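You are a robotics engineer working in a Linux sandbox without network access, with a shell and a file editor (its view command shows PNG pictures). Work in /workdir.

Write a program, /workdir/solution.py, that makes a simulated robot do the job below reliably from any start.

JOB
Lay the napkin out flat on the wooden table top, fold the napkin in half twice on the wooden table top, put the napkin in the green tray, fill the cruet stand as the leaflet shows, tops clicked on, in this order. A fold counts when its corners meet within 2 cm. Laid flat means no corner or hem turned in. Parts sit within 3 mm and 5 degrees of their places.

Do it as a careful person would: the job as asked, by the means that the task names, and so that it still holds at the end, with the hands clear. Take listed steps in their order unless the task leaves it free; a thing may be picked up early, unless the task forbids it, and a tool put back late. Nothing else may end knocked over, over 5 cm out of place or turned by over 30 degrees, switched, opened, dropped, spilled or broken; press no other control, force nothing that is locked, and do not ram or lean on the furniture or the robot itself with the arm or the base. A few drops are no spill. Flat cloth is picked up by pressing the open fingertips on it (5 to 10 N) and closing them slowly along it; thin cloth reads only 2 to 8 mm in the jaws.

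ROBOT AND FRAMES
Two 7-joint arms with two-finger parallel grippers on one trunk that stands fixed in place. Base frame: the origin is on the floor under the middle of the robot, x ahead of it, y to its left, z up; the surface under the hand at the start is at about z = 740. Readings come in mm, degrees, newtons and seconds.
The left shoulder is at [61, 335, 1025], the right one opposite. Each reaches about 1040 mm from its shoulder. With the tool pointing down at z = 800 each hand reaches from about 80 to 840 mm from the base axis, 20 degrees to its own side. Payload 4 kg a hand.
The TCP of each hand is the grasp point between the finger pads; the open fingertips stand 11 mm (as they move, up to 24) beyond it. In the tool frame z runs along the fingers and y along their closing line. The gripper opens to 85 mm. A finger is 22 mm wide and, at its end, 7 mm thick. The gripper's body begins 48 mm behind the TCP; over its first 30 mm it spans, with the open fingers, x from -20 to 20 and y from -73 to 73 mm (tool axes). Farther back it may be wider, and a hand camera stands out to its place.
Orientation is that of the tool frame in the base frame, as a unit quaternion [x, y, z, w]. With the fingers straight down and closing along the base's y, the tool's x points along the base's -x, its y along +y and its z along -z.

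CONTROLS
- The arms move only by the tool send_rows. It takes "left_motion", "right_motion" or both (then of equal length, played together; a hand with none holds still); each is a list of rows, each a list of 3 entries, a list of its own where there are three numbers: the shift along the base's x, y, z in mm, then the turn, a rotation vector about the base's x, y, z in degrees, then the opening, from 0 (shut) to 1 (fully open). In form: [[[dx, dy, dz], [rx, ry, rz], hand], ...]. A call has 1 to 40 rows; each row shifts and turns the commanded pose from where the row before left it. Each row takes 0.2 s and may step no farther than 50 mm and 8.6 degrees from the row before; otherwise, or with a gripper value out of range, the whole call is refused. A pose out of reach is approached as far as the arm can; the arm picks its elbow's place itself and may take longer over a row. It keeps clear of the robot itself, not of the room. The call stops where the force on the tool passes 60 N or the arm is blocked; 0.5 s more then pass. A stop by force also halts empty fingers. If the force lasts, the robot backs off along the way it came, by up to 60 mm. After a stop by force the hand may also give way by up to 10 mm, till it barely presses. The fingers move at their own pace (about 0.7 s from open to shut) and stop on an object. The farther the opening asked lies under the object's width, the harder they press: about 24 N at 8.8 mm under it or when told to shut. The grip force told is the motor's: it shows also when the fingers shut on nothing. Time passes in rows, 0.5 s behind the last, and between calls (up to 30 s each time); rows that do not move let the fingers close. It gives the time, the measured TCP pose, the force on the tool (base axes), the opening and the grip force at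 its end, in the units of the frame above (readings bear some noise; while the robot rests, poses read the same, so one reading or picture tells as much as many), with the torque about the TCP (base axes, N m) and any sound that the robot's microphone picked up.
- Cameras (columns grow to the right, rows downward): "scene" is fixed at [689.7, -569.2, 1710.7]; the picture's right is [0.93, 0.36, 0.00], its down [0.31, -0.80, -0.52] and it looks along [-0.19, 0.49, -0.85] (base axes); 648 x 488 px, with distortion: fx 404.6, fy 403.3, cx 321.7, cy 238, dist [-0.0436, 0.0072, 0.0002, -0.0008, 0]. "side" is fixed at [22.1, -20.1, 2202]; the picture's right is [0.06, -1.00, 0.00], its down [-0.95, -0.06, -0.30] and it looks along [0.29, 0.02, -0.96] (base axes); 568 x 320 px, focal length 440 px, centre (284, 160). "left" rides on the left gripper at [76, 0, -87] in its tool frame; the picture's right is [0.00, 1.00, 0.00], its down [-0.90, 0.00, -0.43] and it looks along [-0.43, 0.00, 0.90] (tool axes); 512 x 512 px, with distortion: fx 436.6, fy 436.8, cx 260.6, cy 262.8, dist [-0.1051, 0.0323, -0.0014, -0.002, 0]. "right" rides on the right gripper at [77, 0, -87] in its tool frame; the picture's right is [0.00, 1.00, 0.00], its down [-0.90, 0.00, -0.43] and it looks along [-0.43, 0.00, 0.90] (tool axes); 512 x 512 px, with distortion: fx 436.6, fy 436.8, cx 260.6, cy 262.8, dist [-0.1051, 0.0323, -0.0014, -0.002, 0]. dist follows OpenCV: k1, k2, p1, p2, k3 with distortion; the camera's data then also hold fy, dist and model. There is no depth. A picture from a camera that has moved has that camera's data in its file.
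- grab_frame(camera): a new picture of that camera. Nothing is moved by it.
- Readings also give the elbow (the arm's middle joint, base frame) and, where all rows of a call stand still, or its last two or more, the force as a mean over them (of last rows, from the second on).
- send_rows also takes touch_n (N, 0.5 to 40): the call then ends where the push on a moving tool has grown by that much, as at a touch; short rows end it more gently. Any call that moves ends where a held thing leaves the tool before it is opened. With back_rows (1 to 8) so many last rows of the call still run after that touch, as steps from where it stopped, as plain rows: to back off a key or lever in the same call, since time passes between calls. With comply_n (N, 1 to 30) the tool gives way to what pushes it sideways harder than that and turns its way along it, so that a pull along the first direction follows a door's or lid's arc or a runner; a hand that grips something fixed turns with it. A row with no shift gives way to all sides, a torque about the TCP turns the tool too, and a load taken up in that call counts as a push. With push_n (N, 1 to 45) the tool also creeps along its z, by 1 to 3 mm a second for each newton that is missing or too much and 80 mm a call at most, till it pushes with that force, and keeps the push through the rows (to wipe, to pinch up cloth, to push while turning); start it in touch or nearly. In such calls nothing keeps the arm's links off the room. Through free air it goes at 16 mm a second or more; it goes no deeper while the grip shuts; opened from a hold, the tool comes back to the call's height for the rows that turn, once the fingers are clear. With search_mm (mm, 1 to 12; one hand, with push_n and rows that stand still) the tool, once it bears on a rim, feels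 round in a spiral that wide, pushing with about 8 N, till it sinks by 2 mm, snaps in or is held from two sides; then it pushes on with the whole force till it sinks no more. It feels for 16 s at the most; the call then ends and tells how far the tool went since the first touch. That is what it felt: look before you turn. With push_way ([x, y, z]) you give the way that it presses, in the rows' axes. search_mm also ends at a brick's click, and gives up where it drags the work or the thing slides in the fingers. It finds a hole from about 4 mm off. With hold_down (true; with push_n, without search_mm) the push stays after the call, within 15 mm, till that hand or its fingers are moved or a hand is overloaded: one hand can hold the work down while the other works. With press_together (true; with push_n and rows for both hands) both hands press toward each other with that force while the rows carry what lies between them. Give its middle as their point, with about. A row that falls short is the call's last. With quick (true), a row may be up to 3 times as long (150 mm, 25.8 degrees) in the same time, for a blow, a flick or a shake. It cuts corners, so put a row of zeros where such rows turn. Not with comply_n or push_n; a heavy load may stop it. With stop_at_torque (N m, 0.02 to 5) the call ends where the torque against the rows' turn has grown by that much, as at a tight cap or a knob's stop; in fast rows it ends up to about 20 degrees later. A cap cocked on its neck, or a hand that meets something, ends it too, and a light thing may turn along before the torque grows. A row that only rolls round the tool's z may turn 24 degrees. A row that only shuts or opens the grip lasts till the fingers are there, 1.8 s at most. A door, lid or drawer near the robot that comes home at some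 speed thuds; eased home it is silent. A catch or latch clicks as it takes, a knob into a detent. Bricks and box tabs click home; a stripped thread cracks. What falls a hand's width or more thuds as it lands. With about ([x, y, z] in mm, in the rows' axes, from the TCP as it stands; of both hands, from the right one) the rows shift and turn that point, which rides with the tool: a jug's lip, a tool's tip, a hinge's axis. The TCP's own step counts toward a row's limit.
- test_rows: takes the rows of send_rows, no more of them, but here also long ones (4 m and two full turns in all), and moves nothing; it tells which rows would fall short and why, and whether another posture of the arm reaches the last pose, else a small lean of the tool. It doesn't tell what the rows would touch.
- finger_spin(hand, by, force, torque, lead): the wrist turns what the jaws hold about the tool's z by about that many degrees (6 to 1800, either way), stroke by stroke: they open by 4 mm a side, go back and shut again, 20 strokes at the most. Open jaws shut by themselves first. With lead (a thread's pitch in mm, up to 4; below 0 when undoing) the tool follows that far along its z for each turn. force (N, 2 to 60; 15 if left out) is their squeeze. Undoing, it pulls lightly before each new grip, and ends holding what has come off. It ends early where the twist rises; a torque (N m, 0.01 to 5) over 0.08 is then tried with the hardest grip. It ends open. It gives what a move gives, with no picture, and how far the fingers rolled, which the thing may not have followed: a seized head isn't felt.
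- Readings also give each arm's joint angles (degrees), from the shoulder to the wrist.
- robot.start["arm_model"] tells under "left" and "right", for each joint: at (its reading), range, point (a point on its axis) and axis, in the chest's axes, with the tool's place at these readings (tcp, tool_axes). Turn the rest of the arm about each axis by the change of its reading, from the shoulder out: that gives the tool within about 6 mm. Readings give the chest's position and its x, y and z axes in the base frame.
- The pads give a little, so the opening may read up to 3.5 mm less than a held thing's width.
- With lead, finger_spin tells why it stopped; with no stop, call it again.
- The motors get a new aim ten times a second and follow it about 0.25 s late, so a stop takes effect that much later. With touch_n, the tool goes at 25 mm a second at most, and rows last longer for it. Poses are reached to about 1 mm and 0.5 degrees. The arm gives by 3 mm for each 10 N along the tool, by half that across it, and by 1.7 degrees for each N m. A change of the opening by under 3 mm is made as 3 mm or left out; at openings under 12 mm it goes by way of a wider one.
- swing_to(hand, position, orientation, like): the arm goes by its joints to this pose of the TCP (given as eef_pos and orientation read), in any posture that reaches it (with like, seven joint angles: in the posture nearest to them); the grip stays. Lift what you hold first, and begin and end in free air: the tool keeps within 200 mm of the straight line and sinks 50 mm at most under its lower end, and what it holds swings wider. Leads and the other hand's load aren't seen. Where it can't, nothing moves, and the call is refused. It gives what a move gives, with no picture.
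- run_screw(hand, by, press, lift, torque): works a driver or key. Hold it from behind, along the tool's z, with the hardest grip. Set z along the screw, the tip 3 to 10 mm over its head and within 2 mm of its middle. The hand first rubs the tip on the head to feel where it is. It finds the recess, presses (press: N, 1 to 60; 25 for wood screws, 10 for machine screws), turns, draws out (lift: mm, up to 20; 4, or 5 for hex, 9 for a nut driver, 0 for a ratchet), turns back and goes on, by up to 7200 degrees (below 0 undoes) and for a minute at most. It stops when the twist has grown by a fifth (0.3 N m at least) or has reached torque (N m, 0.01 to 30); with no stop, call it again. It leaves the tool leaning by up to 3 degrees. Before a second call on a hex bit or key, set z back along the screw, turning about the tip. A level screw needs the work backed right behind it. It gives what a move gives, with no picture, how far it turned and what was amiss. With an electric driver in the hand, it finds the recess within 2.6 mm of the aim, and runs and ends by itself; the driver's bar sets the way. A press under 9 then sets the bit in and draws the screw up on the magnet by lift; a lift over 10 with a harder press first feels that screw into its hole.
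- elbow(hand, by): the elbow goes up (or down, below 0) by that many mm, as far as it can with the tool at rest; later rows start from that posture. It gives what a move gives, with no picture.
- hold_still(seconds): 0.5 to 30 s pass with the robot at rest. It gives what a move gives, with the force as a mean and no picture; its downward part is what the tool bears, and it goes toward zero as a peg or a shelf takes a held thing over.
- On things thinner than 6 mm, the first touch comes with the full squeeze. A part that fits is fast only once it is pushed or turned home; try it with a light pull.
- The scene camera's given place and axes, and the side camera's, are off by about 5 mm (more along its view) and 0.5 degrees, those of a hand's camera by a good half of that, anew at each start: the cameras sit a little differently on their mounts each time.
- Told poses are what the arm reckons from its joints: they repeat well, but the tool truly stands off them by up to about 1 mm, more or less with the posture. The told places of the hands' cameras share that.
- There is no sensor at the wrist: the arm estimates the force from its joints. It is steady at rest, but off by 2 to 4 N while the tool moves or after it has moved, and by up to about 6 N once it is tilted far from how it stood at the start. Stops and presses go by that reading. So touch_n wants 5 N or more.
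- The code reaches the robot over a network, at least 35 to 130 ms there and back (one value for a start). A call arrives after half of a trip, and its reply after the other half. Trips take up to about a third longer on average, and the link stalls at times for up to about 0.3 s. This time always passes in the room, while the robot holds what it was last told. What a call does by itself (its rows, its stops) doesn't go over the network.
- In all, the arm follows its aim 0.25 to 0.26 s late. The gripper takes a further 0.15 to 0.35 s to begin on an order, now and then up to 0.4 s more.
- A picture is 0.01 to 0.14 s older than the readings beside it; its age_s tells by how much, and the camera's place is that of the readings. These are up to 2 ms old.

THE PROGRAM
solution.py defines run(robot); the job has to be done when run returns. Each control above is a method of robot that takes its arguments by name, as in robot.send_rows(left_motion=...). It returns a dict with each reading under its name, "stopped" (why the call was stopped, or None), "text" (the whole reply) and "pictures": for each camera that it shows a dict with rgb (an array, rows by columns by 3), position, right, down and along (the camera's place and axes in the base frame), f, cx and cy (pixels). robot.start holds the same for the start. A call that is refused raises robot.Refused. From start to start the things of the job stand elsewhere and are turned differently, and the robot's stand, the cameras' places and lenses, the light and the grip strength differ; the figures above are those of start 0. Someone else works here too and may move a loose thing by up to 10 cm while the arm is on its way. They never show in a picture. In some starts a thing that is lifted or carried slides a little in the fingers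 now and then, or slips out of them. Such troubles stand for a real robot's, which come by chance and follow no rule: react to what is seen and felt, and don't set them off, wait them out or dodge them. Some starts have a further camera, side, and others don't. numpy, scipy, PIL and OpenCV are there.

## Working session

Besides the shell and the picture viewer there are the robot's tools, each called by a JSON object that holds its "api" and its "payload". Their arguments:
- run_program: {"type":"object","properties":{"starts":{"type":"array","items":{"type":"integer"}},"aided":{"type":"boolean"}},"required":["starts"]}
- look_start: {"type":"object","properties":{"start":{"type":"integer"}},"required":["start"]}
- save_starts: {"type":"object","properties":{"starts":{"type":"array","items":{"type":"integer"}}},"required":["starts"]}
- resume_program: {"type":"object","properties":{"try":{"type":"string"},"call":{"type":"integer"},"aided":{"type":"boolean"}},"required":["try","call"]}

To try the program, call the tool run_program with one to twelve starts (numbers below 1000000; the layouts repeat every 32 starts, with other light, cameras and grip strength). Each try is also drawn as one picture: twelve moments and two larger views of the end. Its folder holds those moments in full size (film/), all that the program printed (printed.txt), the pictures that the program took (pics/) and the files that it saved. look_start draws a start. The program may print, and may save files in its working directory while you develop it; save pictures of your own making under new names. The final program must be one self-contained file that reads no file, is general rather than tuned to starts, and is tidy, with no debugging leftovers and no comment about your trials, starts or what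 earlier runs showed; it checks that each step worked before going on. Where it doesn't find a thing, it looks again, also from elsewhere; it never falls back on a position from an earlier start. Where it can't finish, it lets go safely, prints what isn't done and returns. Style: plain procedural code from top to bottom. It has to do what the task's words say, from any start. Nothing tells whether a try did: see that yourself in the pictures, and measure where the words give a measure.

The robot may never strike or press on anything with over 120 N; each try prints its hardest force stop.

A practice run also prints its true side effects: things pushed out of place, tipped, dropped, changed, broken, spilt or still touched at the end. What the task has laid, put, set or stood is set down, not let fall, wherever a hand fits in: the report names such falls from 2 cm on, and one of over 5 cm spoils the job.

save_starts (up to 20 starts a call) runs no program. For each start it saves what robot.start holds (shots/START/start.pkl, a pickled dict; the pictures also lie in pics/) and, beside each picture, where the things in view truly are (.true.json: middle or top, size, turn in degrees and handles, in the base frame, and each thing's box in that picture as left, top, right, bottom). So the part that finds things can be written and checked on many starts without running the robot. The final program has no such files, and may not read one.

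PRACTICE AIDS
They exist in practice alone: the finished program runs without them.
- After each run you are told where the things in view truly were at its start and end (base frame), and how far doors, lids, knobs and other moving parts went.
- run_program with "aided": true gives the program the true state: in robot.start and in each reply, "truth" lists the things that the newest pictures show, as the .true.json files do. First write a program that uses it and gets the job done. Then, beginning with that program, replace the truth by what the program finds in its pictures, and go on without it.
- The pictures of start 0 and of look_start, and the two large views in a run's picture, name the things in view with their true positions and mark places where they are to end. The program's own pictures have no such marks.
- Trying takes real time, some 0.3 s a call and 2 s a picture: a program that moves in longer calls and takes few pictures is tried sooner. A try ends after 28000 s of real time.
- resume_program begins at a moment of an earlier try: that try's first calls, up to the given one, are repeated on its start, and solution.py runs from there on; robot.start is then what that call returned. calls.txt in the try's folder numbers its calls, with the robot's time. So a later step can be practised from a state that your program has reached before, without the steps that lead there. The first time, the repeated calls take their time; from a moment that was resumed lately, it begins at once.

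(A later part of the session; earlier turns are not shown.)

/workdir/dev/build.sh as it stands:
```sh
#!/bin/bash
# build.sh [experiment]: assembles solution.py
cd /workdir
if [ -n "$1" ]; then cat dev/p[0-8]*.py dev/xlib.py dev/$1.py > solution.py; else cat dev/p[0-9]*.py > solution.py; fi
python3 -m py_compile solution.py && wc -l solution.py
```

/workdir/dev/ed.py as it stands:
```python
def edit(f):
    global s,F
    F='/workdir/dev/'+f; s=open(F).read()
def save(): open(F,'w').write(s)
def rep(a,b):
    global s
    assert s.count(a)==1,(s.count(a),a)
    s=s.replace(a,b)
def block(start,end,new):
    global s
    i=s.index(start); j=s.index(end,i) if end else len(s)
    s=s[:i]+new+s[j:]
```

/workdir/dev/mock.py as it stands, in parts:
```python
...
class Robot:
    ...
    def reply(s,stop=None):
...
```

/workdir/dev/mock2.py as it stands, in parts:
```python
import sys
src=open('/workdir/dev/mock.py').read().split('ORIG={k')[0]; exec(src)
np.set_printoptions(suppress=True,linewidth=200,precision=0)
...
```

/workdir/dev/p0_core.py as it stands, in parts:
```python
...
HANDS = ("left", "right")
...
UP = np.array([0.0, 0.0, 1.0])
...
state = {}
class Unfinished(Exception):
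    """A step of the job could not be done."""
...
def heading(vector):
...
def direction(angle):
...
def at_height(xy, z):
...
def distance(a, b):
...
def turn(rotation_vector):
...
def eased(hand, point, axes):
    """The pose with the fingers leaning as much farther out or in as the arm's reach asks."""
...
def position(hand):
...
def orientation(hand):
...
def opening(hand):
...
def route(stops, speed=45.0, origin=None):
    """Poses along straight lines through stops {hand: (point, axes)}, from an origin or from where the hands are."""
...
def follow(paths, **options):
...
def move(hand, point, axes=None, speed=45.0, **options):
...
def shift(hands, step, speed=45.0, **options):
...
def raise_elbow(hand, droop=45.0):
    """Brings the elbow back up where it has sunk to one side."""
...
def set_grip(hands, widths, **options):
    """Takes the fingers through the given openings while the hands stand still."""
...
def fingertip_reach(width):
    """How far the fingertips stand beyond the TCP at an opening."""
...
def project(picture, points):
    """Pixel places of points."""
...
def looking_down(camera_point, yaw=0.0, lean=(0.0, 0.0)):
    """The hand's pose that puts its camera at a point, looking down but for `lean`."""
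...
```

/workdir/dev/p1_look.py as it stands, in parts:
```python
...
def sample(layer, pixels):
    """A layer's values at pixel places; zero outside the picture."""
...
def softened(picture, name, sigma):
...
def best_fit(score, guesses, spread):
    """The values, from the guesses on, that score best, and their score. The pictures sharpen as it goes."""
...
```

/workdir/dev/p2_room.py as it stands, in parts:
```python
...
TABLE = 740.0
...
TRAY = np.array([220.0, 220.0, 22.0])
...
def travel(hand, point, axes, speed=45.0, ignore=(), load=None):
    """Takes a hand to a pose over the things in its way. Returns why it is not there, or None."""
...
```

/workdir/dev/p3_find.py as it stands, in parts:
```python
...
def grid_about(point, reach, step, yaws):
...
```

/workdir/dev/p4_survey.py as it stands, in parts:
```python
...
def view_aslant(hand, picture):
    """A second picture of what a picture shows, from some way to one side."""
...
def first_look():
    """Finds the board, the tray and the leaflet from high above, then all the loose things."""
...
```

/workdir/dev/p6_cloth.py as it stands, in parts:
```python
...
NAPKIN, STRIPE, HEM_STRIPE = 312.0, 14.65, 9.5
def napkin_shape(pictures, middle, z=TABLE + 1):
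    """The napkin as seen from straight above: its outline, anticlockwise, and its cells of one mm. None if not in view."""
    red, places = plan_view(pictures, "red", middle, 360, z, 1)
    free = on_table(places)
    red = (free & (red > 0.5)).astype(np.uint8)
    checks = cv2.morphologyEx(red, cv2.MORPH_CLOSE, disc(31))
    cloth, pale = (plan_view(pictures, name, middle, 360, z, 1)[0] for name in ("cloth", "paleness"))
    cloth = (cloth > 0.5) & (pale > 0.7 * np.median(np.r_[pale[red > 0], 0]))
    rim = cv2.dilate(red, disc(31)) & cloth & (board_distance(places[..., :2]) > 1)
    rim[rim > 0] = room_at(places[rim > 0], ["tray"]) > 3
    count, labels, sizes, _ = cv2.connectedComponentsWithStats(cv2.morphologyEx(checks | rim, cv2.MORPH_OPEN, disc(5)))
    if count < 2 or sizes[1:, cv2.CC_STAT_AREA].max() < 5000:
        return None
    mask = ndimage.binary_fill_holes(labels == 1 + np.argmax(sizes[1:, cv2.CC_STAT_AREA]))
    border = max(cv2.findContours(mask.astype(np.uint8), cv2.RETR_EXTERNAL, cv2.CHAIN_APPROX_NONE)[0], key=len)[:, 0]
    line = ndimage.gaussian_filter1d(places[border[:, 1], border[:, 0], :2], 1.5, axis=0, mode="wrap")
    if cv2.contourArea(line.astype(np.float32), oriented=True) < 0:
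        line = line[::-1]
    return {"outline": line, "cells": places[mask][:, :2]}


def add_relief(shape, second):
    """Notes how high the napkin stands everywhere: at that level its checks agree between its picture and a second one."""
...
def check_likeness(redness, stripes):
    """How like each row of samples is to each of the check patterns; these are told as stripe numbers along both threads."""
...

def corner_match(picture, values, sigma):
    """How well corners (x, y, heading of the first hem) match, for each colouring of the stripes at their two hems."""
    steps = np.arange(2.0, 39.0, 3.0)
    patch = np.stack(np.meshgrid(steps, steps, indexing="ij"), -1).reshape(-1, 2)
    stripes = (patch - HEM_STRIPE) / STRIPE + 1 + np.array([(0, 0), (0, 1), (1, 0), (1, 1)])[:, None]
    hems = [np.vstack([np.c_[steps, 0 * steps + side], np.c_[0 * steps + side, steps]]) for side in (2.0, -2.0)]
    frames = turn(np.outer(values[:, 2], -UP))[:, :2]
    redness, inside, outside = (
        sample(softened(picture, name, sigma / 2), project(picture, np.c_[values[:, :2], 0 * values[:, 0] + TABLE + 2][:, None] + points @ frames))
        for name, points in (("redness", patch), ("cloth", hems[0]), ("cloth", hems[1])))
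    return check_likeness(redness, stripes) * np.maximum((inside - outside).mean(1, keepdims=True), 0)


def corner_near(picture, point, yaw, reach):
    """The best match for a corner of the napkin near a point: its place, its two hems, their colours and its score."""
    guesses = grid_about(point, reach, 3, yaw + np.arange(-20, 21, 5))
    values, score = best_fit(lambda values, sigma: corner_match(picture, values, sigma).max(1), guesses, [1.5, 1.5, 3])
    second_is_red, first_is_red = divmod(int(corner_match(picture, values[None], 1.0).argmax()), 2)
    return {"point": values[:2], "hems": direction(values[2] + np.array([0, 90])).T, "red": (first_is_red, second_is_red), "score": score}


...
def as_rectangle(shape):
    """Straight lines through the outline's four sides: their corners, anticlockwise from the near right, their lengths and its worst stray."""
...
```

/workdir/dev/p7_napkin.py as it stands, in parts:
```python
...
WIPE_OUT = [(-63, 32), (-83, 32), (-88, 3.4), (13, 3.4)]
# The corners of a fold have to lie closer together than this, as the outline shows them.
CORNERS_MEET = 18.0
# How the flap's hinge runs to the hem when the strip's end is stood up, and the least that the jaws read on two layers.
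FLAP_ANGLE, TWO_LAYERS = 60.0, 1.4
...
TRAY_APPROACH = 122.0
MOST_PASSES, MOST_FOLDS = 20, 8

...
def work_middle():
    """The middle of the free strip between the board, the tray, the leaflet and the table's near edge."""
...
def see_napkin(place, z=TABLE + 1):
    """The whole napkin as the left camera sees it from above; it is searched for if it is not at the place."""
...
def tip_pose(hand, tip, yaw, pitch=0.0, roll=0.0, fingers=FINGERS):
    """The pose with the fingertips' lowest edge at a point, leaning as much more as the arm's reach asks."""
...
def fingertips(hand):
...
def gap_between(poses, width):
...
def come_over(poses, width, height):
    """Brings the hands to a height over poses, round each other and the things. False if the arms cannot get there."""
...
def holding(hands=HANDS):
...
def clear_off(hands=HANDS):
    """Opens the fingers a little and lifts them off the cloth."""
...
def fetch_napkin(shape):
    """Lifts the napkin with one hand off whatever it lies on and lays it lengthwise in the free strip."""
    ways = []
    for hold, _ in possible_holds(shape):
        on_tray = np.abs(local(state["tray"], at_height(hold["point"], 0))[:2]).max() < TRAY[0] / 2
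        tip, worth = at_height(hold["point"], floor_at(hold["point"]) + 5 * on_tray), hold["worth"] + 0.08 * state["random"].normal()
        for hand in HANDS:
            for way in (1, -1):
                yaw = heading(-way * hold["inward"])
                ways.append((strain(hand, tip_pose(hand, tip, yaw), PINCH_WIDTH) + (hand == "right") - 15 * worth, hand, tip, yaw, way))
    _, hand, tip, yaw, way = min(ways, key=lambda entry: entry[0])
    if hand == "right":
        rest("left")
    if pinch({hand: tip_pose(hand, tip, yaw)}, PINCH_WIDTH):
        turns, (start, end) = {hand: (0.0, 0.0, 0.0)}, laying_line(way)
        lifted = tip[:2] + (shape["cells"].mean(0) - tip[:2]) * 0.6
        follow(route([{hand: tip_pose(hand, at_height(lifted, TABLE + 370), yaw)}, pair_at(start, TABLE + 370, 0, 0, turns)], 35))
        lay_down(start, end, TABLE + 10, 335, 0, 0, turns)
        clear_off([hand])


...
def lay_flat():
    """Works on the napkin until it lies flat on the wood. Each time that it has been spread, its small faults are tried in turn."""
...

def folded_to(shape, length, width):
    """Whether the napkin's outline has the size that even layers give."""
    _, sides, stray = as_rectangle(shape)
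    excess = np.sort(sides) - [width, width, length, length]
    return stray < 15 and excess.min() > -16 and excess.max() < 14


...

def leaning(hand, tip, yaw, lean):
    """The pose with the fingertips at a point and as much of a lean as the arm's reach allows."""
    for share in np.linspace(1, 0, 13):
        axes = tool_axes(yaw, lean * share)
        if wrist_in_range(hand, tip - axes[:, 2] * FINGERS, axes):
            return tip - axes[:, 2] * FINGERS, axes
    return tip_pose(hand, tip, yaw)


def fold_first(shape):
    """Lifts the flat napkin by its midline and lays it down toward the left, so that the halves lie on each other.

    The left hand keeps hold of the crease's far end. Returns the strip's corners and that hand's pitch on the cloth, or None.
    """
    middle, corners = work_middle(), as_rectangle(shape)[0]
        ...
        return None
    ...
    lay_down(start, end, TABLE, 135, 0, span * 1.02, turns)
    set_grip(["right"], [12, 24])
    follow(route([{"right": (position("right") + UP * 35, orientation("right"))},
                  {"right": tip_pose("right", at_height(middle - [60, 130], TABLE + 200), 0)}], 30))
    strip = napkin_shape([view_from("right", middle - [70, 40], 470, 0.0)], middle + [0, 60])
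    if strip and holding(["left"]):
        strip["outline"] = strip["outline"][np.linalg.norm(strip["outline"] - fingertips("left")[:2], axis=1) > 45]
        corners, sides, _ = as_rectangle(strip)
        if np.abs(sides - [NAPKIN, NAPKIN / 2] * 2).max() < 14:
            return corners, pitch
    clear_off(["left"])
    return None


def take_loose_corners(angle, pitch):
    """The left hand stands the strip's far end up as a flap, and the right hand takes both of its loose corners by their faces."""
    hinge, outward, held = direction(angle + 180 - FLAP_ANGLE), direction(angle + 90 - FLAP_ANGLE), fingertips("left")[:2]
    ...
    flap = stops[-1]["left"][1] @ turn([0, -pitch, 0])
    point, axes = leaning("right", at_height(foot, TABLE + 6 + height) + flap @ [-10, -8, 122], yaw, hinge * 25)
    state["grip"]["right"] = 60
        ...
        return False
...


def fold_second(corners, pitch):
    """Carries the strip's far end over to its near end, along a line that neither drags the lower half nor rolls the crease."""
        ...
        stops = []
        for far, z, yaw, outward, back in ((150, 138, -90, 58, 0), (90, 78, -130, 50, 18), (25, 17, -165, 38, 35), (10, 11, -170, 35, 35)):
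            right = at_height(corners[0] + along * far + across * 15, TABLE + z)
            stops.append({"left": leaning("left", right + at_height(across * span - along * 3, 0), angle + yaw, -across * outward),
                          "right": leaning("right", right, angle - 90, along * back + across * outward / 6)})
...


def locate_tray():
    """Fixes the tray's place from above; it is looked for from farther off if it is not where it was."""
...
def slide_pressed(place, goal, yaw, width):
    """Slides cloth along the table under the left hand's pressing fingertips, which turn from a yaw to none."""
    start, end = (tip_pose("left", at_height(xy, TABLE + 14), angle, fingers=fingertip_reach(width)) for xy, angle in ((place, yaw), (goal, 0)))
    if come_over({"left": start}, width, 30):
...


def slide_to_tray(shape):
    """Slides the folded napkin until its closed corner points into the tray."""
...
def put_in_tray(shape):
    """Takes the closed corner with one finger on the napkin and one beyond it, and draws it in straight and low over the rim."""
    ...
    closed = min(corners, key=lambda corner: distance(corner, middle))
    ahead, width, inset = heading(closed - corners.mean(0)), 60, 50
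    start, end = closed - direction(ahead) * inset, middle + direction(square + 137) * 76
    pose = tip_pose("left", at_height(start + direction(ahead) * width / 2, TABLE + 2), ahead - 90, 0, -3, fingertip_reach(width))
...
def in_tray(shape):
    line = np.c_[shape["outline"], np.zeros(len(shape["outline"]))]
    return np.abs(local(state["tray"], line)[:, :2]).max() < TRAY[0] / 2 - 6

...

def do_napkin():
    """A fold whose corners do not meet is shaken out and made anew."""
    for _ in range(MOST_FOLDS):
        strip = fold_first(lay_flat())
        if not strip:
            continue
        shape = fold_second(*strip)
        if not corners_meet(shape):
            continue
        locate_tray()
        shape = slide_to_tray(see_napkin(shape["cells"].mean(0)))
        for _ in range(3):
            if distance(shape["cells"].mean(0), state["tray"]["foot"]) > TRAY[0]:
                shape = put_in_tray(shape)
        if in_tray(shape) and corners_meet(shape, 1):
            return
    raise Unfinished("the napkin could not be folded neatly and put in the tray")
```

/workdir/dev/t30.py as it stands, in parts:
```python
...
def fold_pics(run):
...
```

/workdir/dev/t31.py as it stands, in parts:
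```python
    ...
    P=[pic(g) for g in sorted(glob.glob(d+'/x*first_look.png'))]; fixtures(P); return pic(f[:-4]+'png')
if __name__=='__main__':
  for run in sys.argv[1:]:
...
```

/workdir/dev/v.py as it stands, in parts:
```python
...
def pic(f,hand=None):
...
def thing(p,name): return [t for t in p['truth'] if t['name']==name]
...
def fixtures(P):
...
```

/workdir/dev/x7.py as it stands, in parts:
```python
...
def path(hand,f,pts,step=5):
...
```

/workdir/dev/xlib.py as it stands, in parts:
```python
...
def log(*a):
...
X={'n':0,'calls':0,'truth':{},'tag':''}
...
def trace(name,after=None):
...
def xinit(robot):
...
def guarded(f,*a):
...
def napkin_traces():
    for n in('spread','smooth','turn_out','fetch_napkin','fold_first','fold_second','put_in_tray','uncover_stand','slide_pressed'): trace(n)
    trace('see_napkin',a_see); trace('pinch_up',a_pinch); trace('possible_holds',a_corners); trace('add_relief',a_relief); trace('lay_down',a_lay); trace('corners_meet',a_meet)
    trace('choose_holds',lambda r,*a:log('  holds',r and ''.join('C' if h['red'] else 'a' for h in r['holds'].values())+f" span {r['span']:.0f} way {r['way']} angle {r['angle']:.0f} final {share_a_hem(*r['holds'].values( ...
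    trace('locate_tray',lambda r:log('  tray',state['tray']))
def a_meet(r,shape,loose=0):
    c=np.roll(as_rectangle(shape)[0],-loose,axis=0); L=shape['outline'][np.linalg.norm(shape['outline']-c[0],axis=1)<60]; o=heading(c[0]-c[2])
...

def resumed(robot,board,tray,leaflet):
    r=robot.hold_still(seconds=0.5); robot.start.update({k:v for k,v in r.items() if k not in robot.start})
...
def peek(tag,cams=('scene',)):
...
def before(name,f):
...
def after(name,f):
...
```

```bash
cd /workdir; cp -r dev/p7_napkin.py dev/old/p7_0515.py; cp dev/p6_cloth.py dev/old/p6_0515.py; python3 - <<'E'
exec(open('dev/ed.py').read())
edit('p6_cloth.py')
block('def corner_match','def corner_near','''def about_corners(picture, name, sigma, values, points, z):
    """A cue at points that are told along the two hems of corners (x, y, heading of the first hem)."""
    places = np.insert(values[:, None, :2], 2, z, axis=-1) + points @ turn(np.outer(values[:, 2], -UP))[:, :2]
    return sample(softened(picture, name, sigma / 2), project(picture, places))


def checks_match(picture, values, sigma, z):
    """How well the checks inside corners match, for each colouring of the stripes at their two hems."""
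    patch = np.mgrid[2:39:3, 2:39:3].reshape(2, -1).T
    stripes = (patch - HEM_STRIPE) / STRIPE + 1 + np.array([(0, 0), (1, 0), (0, 1), (1, 1)])[:, None, ::-1]
    return check_likeness(about_corners(picture, "redness", sigma, values, patch, z), stripes)


def corner_match(picture, values, sigma):
    """How well corners match that have cloth inside their hems and none outside."""
    steps = np.arange(2.0, 39.0, 3.0)
    hems = [np.vstack([np.c_[steps, 0 * steps + side], np.c_[0 * steps + side, steps]]) for side in (2.0, -2.0)]
    inside, outside = (about_corners(picture, "cloth", sigma, values, points, TABLE + 2) for points in hems)
    return checks_match(picture, values, sigma, TABLE + 2) * np.maximum((inside - outside).mean(1, keepdims=True), 0)


''')
rep('np.array([(0, 0), (1, 0), (0, 1), (1, 1)])[:, None, ::-1]','np.array([(0, 0), (0, 1), (1, 0), (1, 1)])[:, None]')
s+='''

def corner_gap(shape, red, loose):
    """How far apart the corners of the twice folded napkin lie. The top one is found by its checks, the others by where they jut out."""
    corners, sides, stray = as_rectangle(shape)
    corner, yaw = corners[loose], heading(corners[loose - 2] - corners[loose]) - 45
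    hems = direction(yaw + np.array([0, 90])).T
    middle, line = corner + np.array([9, 9]) @ hems, (shape["outline"] - corner) @ hems.T
    if stray > 18 or np.abs(sides - NAPKIN / 2 - 4).max() > 20:
        return np.inf

    def score(values, sigma):
        too_far = np.abs((values[:, :2] - middle) @ hems.T).max(1) > STRIPE
        return checks_match(shape["picture"], values, sigma, shape["z"] + 5)[:, red[0] + 2 * red[1]] - too_far

    top, match = best_fit(score, grid_about(middle, 18, 3, yaw + np.arange(-15, 16, 5)), [1.5, 1.5, 3])
    along, across = hems @ (top[:2] - corner) - line[np.linalg.norm(line, axis=1) < 45].min(0)
    too_long, too_wide = np.ptp(line[line[:, 1] < 45, 0]) - NAPKIN / 2, np.ptp(line[line[:, 0] < 45, 1]) - NAPKIN / 2
    return float(np.hypot(max(along, too_long), max(across, too_wide))) if match > 0.75 else np.inf
'''
rep('return {"outline": line, "cells": places[mask][:, :2]}','return {"outline": line, "cells": places[mask][:, :2], "z": z}')
save()

edit('p7_napkin.py')
block('def folded_to','def leaning','')
rep('''# The corners of a fold have to lie closer together than this, as the outline shows them.
CORNERS_MEET = 18.0''','''# The corners of a fold have to be seen closer together than this.
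CORNERS_MEET = 19.0''')
rep('''    set_grip(["right"], [12, 24])
    follow(route([{"right": (position("right") + UP * 35, orientation("right"))},
''','''    set_grip(["right"], [12, 24])
    for hand in HANDS:
        raise_elbow(hand, 8)
    follow(route([{"right": (position("right") + [0, -aside, 35], orientation("right"))} for aside in (0, 70)], 30))
    follow(route([
''')
rep('''    follow(route([
                  {"right": tip_pose("right", at_height(middle - [60, 130], TABLE + 200), 0)}], 30))
''','''    move("right", *tip_pose("right", at_height(middle - [60, 130], TABLE + 200), 0), speed=30)
''')
block('    if strip and holding(["left"]):','def take_loose_corners','''    if strip and holding(["left"]):
        strip["outline"] = strip["outline"][np.linalg.norm(strip["outline"] - fingertips("left")[:2], axis=1) > 80]
        corners, sides, _ = as_rectangle(strip)
        if np.abs(sides - [NAPKIN, NAPKIN / 2] * 2).max() < 20:
            return corners, pitch
    clear_off(["left"])
    return None


''')
rep('''"""The left hand stands the strip's far end up as a flap, and the right hand takes both of its loose corners by their faces."""''',
    '''"""The left hand stands the strip's far end up as a flap. The right hand runs along its hem and takes both loose corners by their faces."""''')
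block('    point, axes = leaning("right", at_height(foot, TABLE + 6 + height) + flap','def fold_second','''
    def on_flap(out, along):
        return {"right": leaning("right", at_height(foot, TABLE + 6 + height) + flap @ [out, -8, along], yaw, hinge * 25)}

    point, axes = on_flap(-10, 122)["right"]
    state["grip"]["right"] = 60
    if travel("right", *eased("right", point - axes[:, 2] * 70 + UP * 40, axes)):
        return False
    follow(route(stops, 15))
    for deeper in (0, 5):
        follow(route([on_flap(40, 75), on_flap(-14 - deeper, 75)], 15))
        set_grip(["right"], [40, 25, 13, 13])
        follow(route([on_flap(-22 - deeper, 126)], 8))
        set_grip(["right"], [0, 0])
        if opening("right") > TWO_LAYERS:
            return True
        set_grip(["right"], [60])
    return False


''')
rep('((150, 138, -90, 58, 0), (90, 78, -130, 50, 18), (25, 17, -165, 38, 35), (10, 11, -170, 35, 35))','((160, 134, -90, 58, 0), (101, 76, -130, 50, 18), (36, 17, -165, 38, 35), (20, 11, -170, 35, 35))')
rep('across * 15, TABLE + z)','across * 11, TABLE + z)')
rep('across * span - along * 3, 0)','across * span - along * 11, 0)')
block('    start, end = (tip_pose("left", at_height(xy, TABLE + 14)','def slide_to_tray','''    start, end = (tip_pose("left", at_height(xy, TABLE + 5), angle, fingers=fingertip_reach(width)) for xy, angle in ((place, yaw), (goal, 0)))
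    if come_over({"left": start}, width, 45):
        move("left", *start, speed=10, touch_n=14)
        set_grip(["left"], [width] * 6, push_n=7)
        move("left", at_height(end[0], position("left")[2]), end[1], speed=12, push_n=6)
        shift(["left"], UP * 60, 25)


''')
rep('middle + direction(square + 137) * 76','middle + direction(square + 131) * (108 - inset * 0.72)')
rep('ahead, width, inset = heading(closed - corners.mean(0)), 60, 50','ahead, (inset, width) = heading(closed - corners.mean(0)), CLOSED_CORNER_PINCH')
rep('MOST_PASSES, MOST_FOLDS = 20, 8','''# How far in from the closed corner the inner finger stands, and how wide the jaws are, to take the folded napkin.
CLOSED_CORNER_PINCH = (50, 60)
MOST_PASSES, MOST_FOLDS = 20, 8''')
block('def do_napkin',None,'''def do_napkin():
    """A fold whose corners do not meet is shaken out and made anew."""
    for _ in range(MOST_FOLDS):
        shape = lay_flat()
        corners = as_rectangle(shape)[0]
        top_colours = corner_near(shape["picture"], corners[2], heading(corners[3] - corners[2]), 9)["red"]
        strip = fold_first(shape)
        if not strip or corner_gap(shape := fold_second(*strip), top_colours, 0) > CORNERS_MEET:
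            continue
        locate_tray()
        shape = slide_to_tray(see_napkin(shape["cells"].mean(0)))
        for _ in range(3):
            if distance(shape["cells"].mean(0), state["tray"]["foot"]) > TRAY[0]:
                shape = put_in_tray(shape)
        if in_tray(shape) and corner_gap(shape, top_colours, 1) < CORNERS_MEET:
            return
    raise Unfinished("the napkin could not be folded neatly and put in the tray")
''')
save()
E
cat > dev/t32.py <<'E'
from t30 import *
def load(f):
    d=os.path.dirname(f); state.clear(); state['cameras']={}
    P=[pic(g) for g in sorted(glob.glob(d+'/x*first_look.png'))]; fixtures(P)
for run in sys.argv[1:]:
    cur=None
    for f,C,T in fold_pics(run):
        d=os.path.dirname(f)
        if d!=cur: cur=d; load(f)
        ff=[g for g in sorted(glob.glob(d+'/x*fold_first*.png')) if g<f][-1]; g=[g for g in sorted(glob.glob(d+'/x*see_napkin.png')) if g<ff][-1]
        p=pic(g); S=napkin_shape([p],np.array(thing(p,'napkin')[0]['centre'][:2])); c=as_rectangle(S)[0]; red=corner_near(p,c[2],heading(c[3]-c[2]),9)['red']
        p=pic(f[:-4]+'png'); tray=distance(T['centre'],state['tray']['foot'])<80
        S=napkin_shape([p],np.array(T['centre'][:2]),TABLE+(9 if tray else 1)); S['picture']=p; c=as_rectangle(S)[0]; k=int(np.argmin(np.linalg.norm(c-np.median(C[:,:2],axis=0),axis=1)))
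        print(f.split('start')[1][:8],'tray' if tray else '',k,red,f"gap {max(distance(a,b) for a in C for b in C):.0f} est {corner_gap(S,red,k):.0f}",in_tray(S) if tray else '')
E
cd dev; python3 t32.py 071; cat mock.py | head -50
```

```text
480/x025  0 (1, 1) gap 4 est 6 
480/x028  1 (1, 1) gap 4 est 5 
480/x029 tray 1 (1, 1) gap 26 est 26 False
482/x042  0 (1, 1) gap 12 est 11 
482/x045  0 (1, 1) gap 43 est 26 
482/x046 tray 1 (1, 1) gap 34 est inf False
484/x023  0 (1, 1) gap 14 est 13 
484/x026  1 (1, 1) gap 33 est 30 
484/x027 tray 1 (1, 1) gap 27 est 29 True
485/x028  0 (1, 1) gap 17 est 15 
485/x031  1 (1, 1) gap 30 est 27 
485/x032 tray 1 (1, 1) gap 22 est 22 False
487/x018  0 (1, 1) gap 13 est 6 
487/x021  1 (1, 1) gap 22 est 23 
487/x022 tray 1 (1, 1) gap 22 est 26 True
494/x021  0 (1, 1) gap 114 est 9 
494/x024  1 (1, 1) gap 113 est 14 
494/x025 tray 1 (1, 1) gap 113 est inf True
496/x032  0 (1, 1) gap 165 est 8 
496/x035  1 (1, 1) gap 162 est 29 
496/x036 tray 1 (1, 1) gap 164 est 16 False
498/x036  0 (1, 0) gap 15 est 14 
498/x039  1 (1, 0) gap 15 est 14 
498/x040 tray 1 (1, 0) gap 11 est 14 True
504/x028  0 (1, 1) gap 191 est 7 
504/x031  1 (1, 1) gap 184 est 8 
504/x032 tray 1 (1, 1) gap 179 est 19 True
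import v,sys,traceback,pickle
from v import *
G=v.__dict__
class Robot:
    class Refused(Exception): pass
    def __init__(s,n):
        s.start=pickle.load(open(f'/workdir/shots/{n}/start.pkl','rb')); s.t=0; s.bad=[]
        s.P={h:np.array(s.start[h+'_eef_pos']) for h in HANDS}; s.A={h:Rotation.from_quat(s.start[h+'_orientation']).as_matrix() for h in HANDS}; s.o={h:85. for h in HANDS}; s.held=None
        rng=np.random.default_rng(n); s.T={}; cnt={}
        for t in truth(n):
            if 'centre' not in t: continue
            c=np.array(t['centre']); nm=t['name']
            if nm=='cruet leaflet': y=t['yaw']+90; s.T['leaflet']={'foot':at_height(c[:2]-direction(y)*96,740),'yaw':y,'score':1}
            elif nm in('cruet stand','white serving board','green tray'): s.T[nm.split()[-1]]={'foot':c-UP*t['size'][2]/2,'yaw':t['yaw']+90,'score':1}
            elif nm in KINDS or nm in('pourer','shaker top'):
                if nm not in KINDS: k=nm.split()[-1]; cnt[k]=cnt.get(k,0)+1; nm=('first ' if cnt[k]==1 else 'second ')+k
                h=rng.uniform(0,360); tl=np.radians(t['tilt']); ax=np.r_[direction(h)*np.sin(tl),np.cos(tl)]
                s.T[nm]={'foot':c-ax*height_of(nm)/2,'axis':ax,'score':1}
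        s.T.setdefault('leaflet',{'foot':at_height(s.T['board']['foot'][:2]+[205,190],740),'yaw':-4,'score':1})
    def reply(s,stop=None):
        r={'stopped':stop,'text':'heard: snap','clock':s.t}
        for h in HANDS:
            r.update({h+'_eef_pos':s.P[h].copy(),h+'_orientation':Rotation.from_matrix(s.A[h]).as_quat(),h+'_opening':s.o[h],h+'_elbow':[0,0,2000]})
            m=s.start['arm_model'][h]; sense=-np.sign(np.dot(m['axis'][6],m['tool_axes'][2]))
            r[h+'_joint angles']=[0]*6+[sense*wrap(yaw_and_lean(s.A[h])[0]-bearing(h,s.P[h]))]
        return r
    def test_rows(s,**k): return {'text':'ok'}
    def elbow(s,**k): return s.reply()
    def hold_still(s,seconds): return s.reply()
    def send_rows(s,**k):
        for h in HANDS:
            rows=k.get(h+'_motion') or []
            if k.get('touch_n') and rows:
                tot=np.sum([r[0] for r in rows],0); back=5 if (s.held or s.o[h]==14) else 0; rows=[[np.array(r[0])*(1-back/max(np.linalg.norm(tot),back)),r[1],r[2]] for r in rows]
            for d,r,o in rows:
                assert np.linalg.norm(d)<=50.01 and np.linalg.norm(r)<=8.6,(d,r)
                s.P[h]=s.P[h]+d; s.A[h]=turn(r)@s.A[h]; s.t+=0.2
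                w=np.linalg.norm(s.P[h]-310*s.A[h][:,2]-SHOULDER[h])
                if not 243<w<735: s.bad.append((h[0],int(w)))
                q=arm_shape(h,s.P[h],s.A[h])[1]
                if q<3: s.bad.append((h[0]+'q2',int(q),s.P[h].round().tolist()))
                if h=='right':
                    if o==0 and not s.held:
                        tip=s.P[h]+s.A[h][:,2]*14
                        n=min([n for n in s.T if n in KINDS or n=='stand'],key=lambda n:np.linalg.norm(s.T[n]['foot']+(s.T[n]['axis']*GRIP[KINDS[n]][0] if n!='stand' else UP*15)-tip))
                        s.held=(n,(s.T[n]['foot']-s.P[h])@s.A[h],s.T[n].get('axis',UP)@s.A[h]); s.o[h]=50.5 if n=='stand' else 2*radius_of(n)-.5
                    elif o>0 and abs(o*85-21.5)>0.1: s.held=None; s.o[h]=o*85
                    if s.held:
                        n,f,a=s.held; s.T[n]=dict(s.T[n],foot=s.P[h]+s.A[h]@f,axis=s.A[h]@a)
                    if 'leaflet' in state:
```

```bash
cd /workdir; sed -i 's/max() < TRAY\[0\] \/ 2 - 6/max() < TRAY[0] \/ 2 - 2/' dev/p7_napkin.py; cat > dev/t33.py <<'E'
import v,pickle
from v import *
G=v.__dict__
src=open('/workdir/dev/mock.py').read(); exec(src[:src.index("if __name__")] if "if __name__" in src else src[:src.index('\ndef ')],globals())
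for n in (0,2,7):
    R=Robot(n); state.clear(); state.update(robot=R,reply=R.reply(),grip={'left':0.,'right':85.},clicks=0,**{k:R.T[k] for k in('board','tray','leaflet')})
    m=work_middle(); R.P['left'],R.A['left']=tip_pose('left',at_height(m+[142,120],746),0); R.P['right'],R.A['right']=looking_down(at_height(m-[70,40],1210)); state['reply']=R.reply()
    gaps=[]; old=R.send_rows
    def sr(**k):
        for i in range(len(next(iter(k.values())))):
            r=old(**{a:[b[i]] for a,b in k.items() if 'motion' in a}); R.o['right']=2.3
            gaps.append(round(gap_between({h:(R.P[h],R.A[h]) for h in HANDS},max(state['grip']['right']/2,0))))
        gaps.append('|'); return R.reply()
    R.send_rows=sr; G['see_napkin']=lambda *a:None; G['rest']=lambda h:None
    c=m+np.array([[-156,-18],[156,-18],[156,138],[-156,138]]); G['fold_second'](c,0.); print(n,*gaps,R.bad[:5])
E
cd dev; python3 t33.py 2>&1 | tail
```

```text
0 201 180 157 134 116 103 95 94 96 89 | 90 92 97 104 111 115 119 121 120 119 119 121 122 122 123 | 110 97 85 74 69 65 63 58 | 57 57 57 57 | 63 70 77 84 91 98 105 | 105 105 | 102 100 99 98 99 100 102 104 106 109 112 111 111 111 111 110 110 110 110 110 110 110 110 110 110 110 | 107 107 | 113 119 125 130 | 129 129 | 129 129 129 129 | []
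2 201 180 157 134 116 103 95 94 96 89 | 90 92 97 104 111 115 119 121 120 119 119 121 122 122 123 | 110 97 85 74 69 65 63 58 | 57 57 57 57 | 63 70 77 84 91 98 105 | 105 105 | 102 100 99 98 99 100 102 104 106 109 112 111 111 111 111 110 110 110 110 110 110 110 110 105 102 98 | 98 98 | 104 111 117 123 | 123 123 | 121 119 116 114 | [('rq2', -3, [386.0, -141.0, 1079.0]), ('rq2', 0, [410.0, -142.0, 1059.0])]
7 173 152 131 110 96 91 89 93 95 89 | 90 93 98 104 111 115 119 121 120 119 119 121 122 122 123 | 110 97 85 74 69 65 63 58 | 57 57 57 57 | 63 70 77 84 91 98 105 | 105 105 | 102 100 99 98 99 100 102 104 106 109 112 111 111 111 111 110 110 110 110 110 110 110 110 108 103 98 | 98 98 | 104 111 117 123 | 123 123 | 122 121 121 120 | [('rq2', 1, [468.0, -214.0, 1079.0])]
```

```bash
cd /workdir; python3 - <<'E'
exec(open('dev/ed.py').read())
edit('xlib.py')
rep("trace('corners_meet',a_meet)","trace('corner_gap',a_meet); trace('in_tray',lambda r,s:r and log('  in tray'))")
block('def a_meet','def resumed','''def a_meet(r,shape,red,loose):
    log('  MEET',f'est{r:.0f}',X['shape']['tag'],red,(np.array(X['shape']['truth'].get('own_corners',np.zeros((4,3))))-[0,0,740]).astype(int).tolist())

''')
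save()
E
cat > dev/x10.py <<'E'
def run(robot):
    xinit(robot); napkin_traces(); globals().update(MOST_FOLDS=3)
    k=int(abs(robot.start['pictures']['scene']['position'][0])*10)%2
    globals()['CLOSED_CORNER_PINCH']=[(50,60),(66,78)][k]; log('VARIANT',CLOSED_CORNER_PINCH)
    f=choose_holds
    def capped(*a):
        if state['reply']['clock']>CAP: raise Unfinished('time cap')
        return f(*a)
    globals()['choose_holds']=capped
    g=corner_gap
    def gap(s,red,l):
        r=g(s,red,l)
        if l==0: add_relief(s,view_aslant('left',s['picture'])); return min(r,15) if r<30 else r
        X['trays']=X.get('trays',0)+1
        return 99 if X['trays']==1 else 0
    globals()['corner_gap']=gap
    h=fold_first
    def first(*a):
        if state['reply']['clock']>CAP+30: raise Unfinished('time cap')
        return h(*a)
    globals()['fold_first']=first
    before('fold_second',lambda:peek('strip',('right',))); after('take_loose_corners',lambda:peek('taken',('right',)))
    sg=set_grip
    def grip(hands,widths,**o):
        if list(widths)==[8,14]: peek('swung',('right',))
        return sg(hands,widths,**o)
    globals()['set_grip']=grip
    if guarded(first_look) and guarded(clear_work_area): guarded(do_napkin)
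CAP=560
E
dev/build.sh x10; cat dev/nl.py
```

```text
2308 solution.py
import sys,re,glob
for d in sorted(glob.glob(f'/workdir/runs/{sys.argv[1]}_*'),key=lambda d:int(d.split('start')[1])):
    if len(sys.argv)>2 and d.split('start')[1] not in sys.argv[2:]: continue
    out=[]
    for l in open(d+'/log.txt'):
        l=l.strip()
        if l.startswith('SEE'): m=re.match(r'SEE n(\d+).png (.*?) +st',l); out.append(f'[{m[2]}]')
        elif l.startswith('holds'): w=l.split(); out.append(w[1]+(('+' if w[5]=='1' else '-') if len(w)>2 else ''))
        elif l.startswith(('smooth','fetch','fold_','put_in','turn_out')): out.append(l.split()[0].replace('_napkin','').replace('fold_','F').upper()[:5])
        elif l.startswith('pinch') and ' o0.' in l: out.append('miss')
        elif l.startswith('MEET'): out.append('meet'+l.split()[1][0])
        elif l.startswith(('DONE','UNFIN','CRASH','Not done')): out.append('\n   <'+l[:110]+'>')
    print(d.split('/')[-1],' '.join(out))
```

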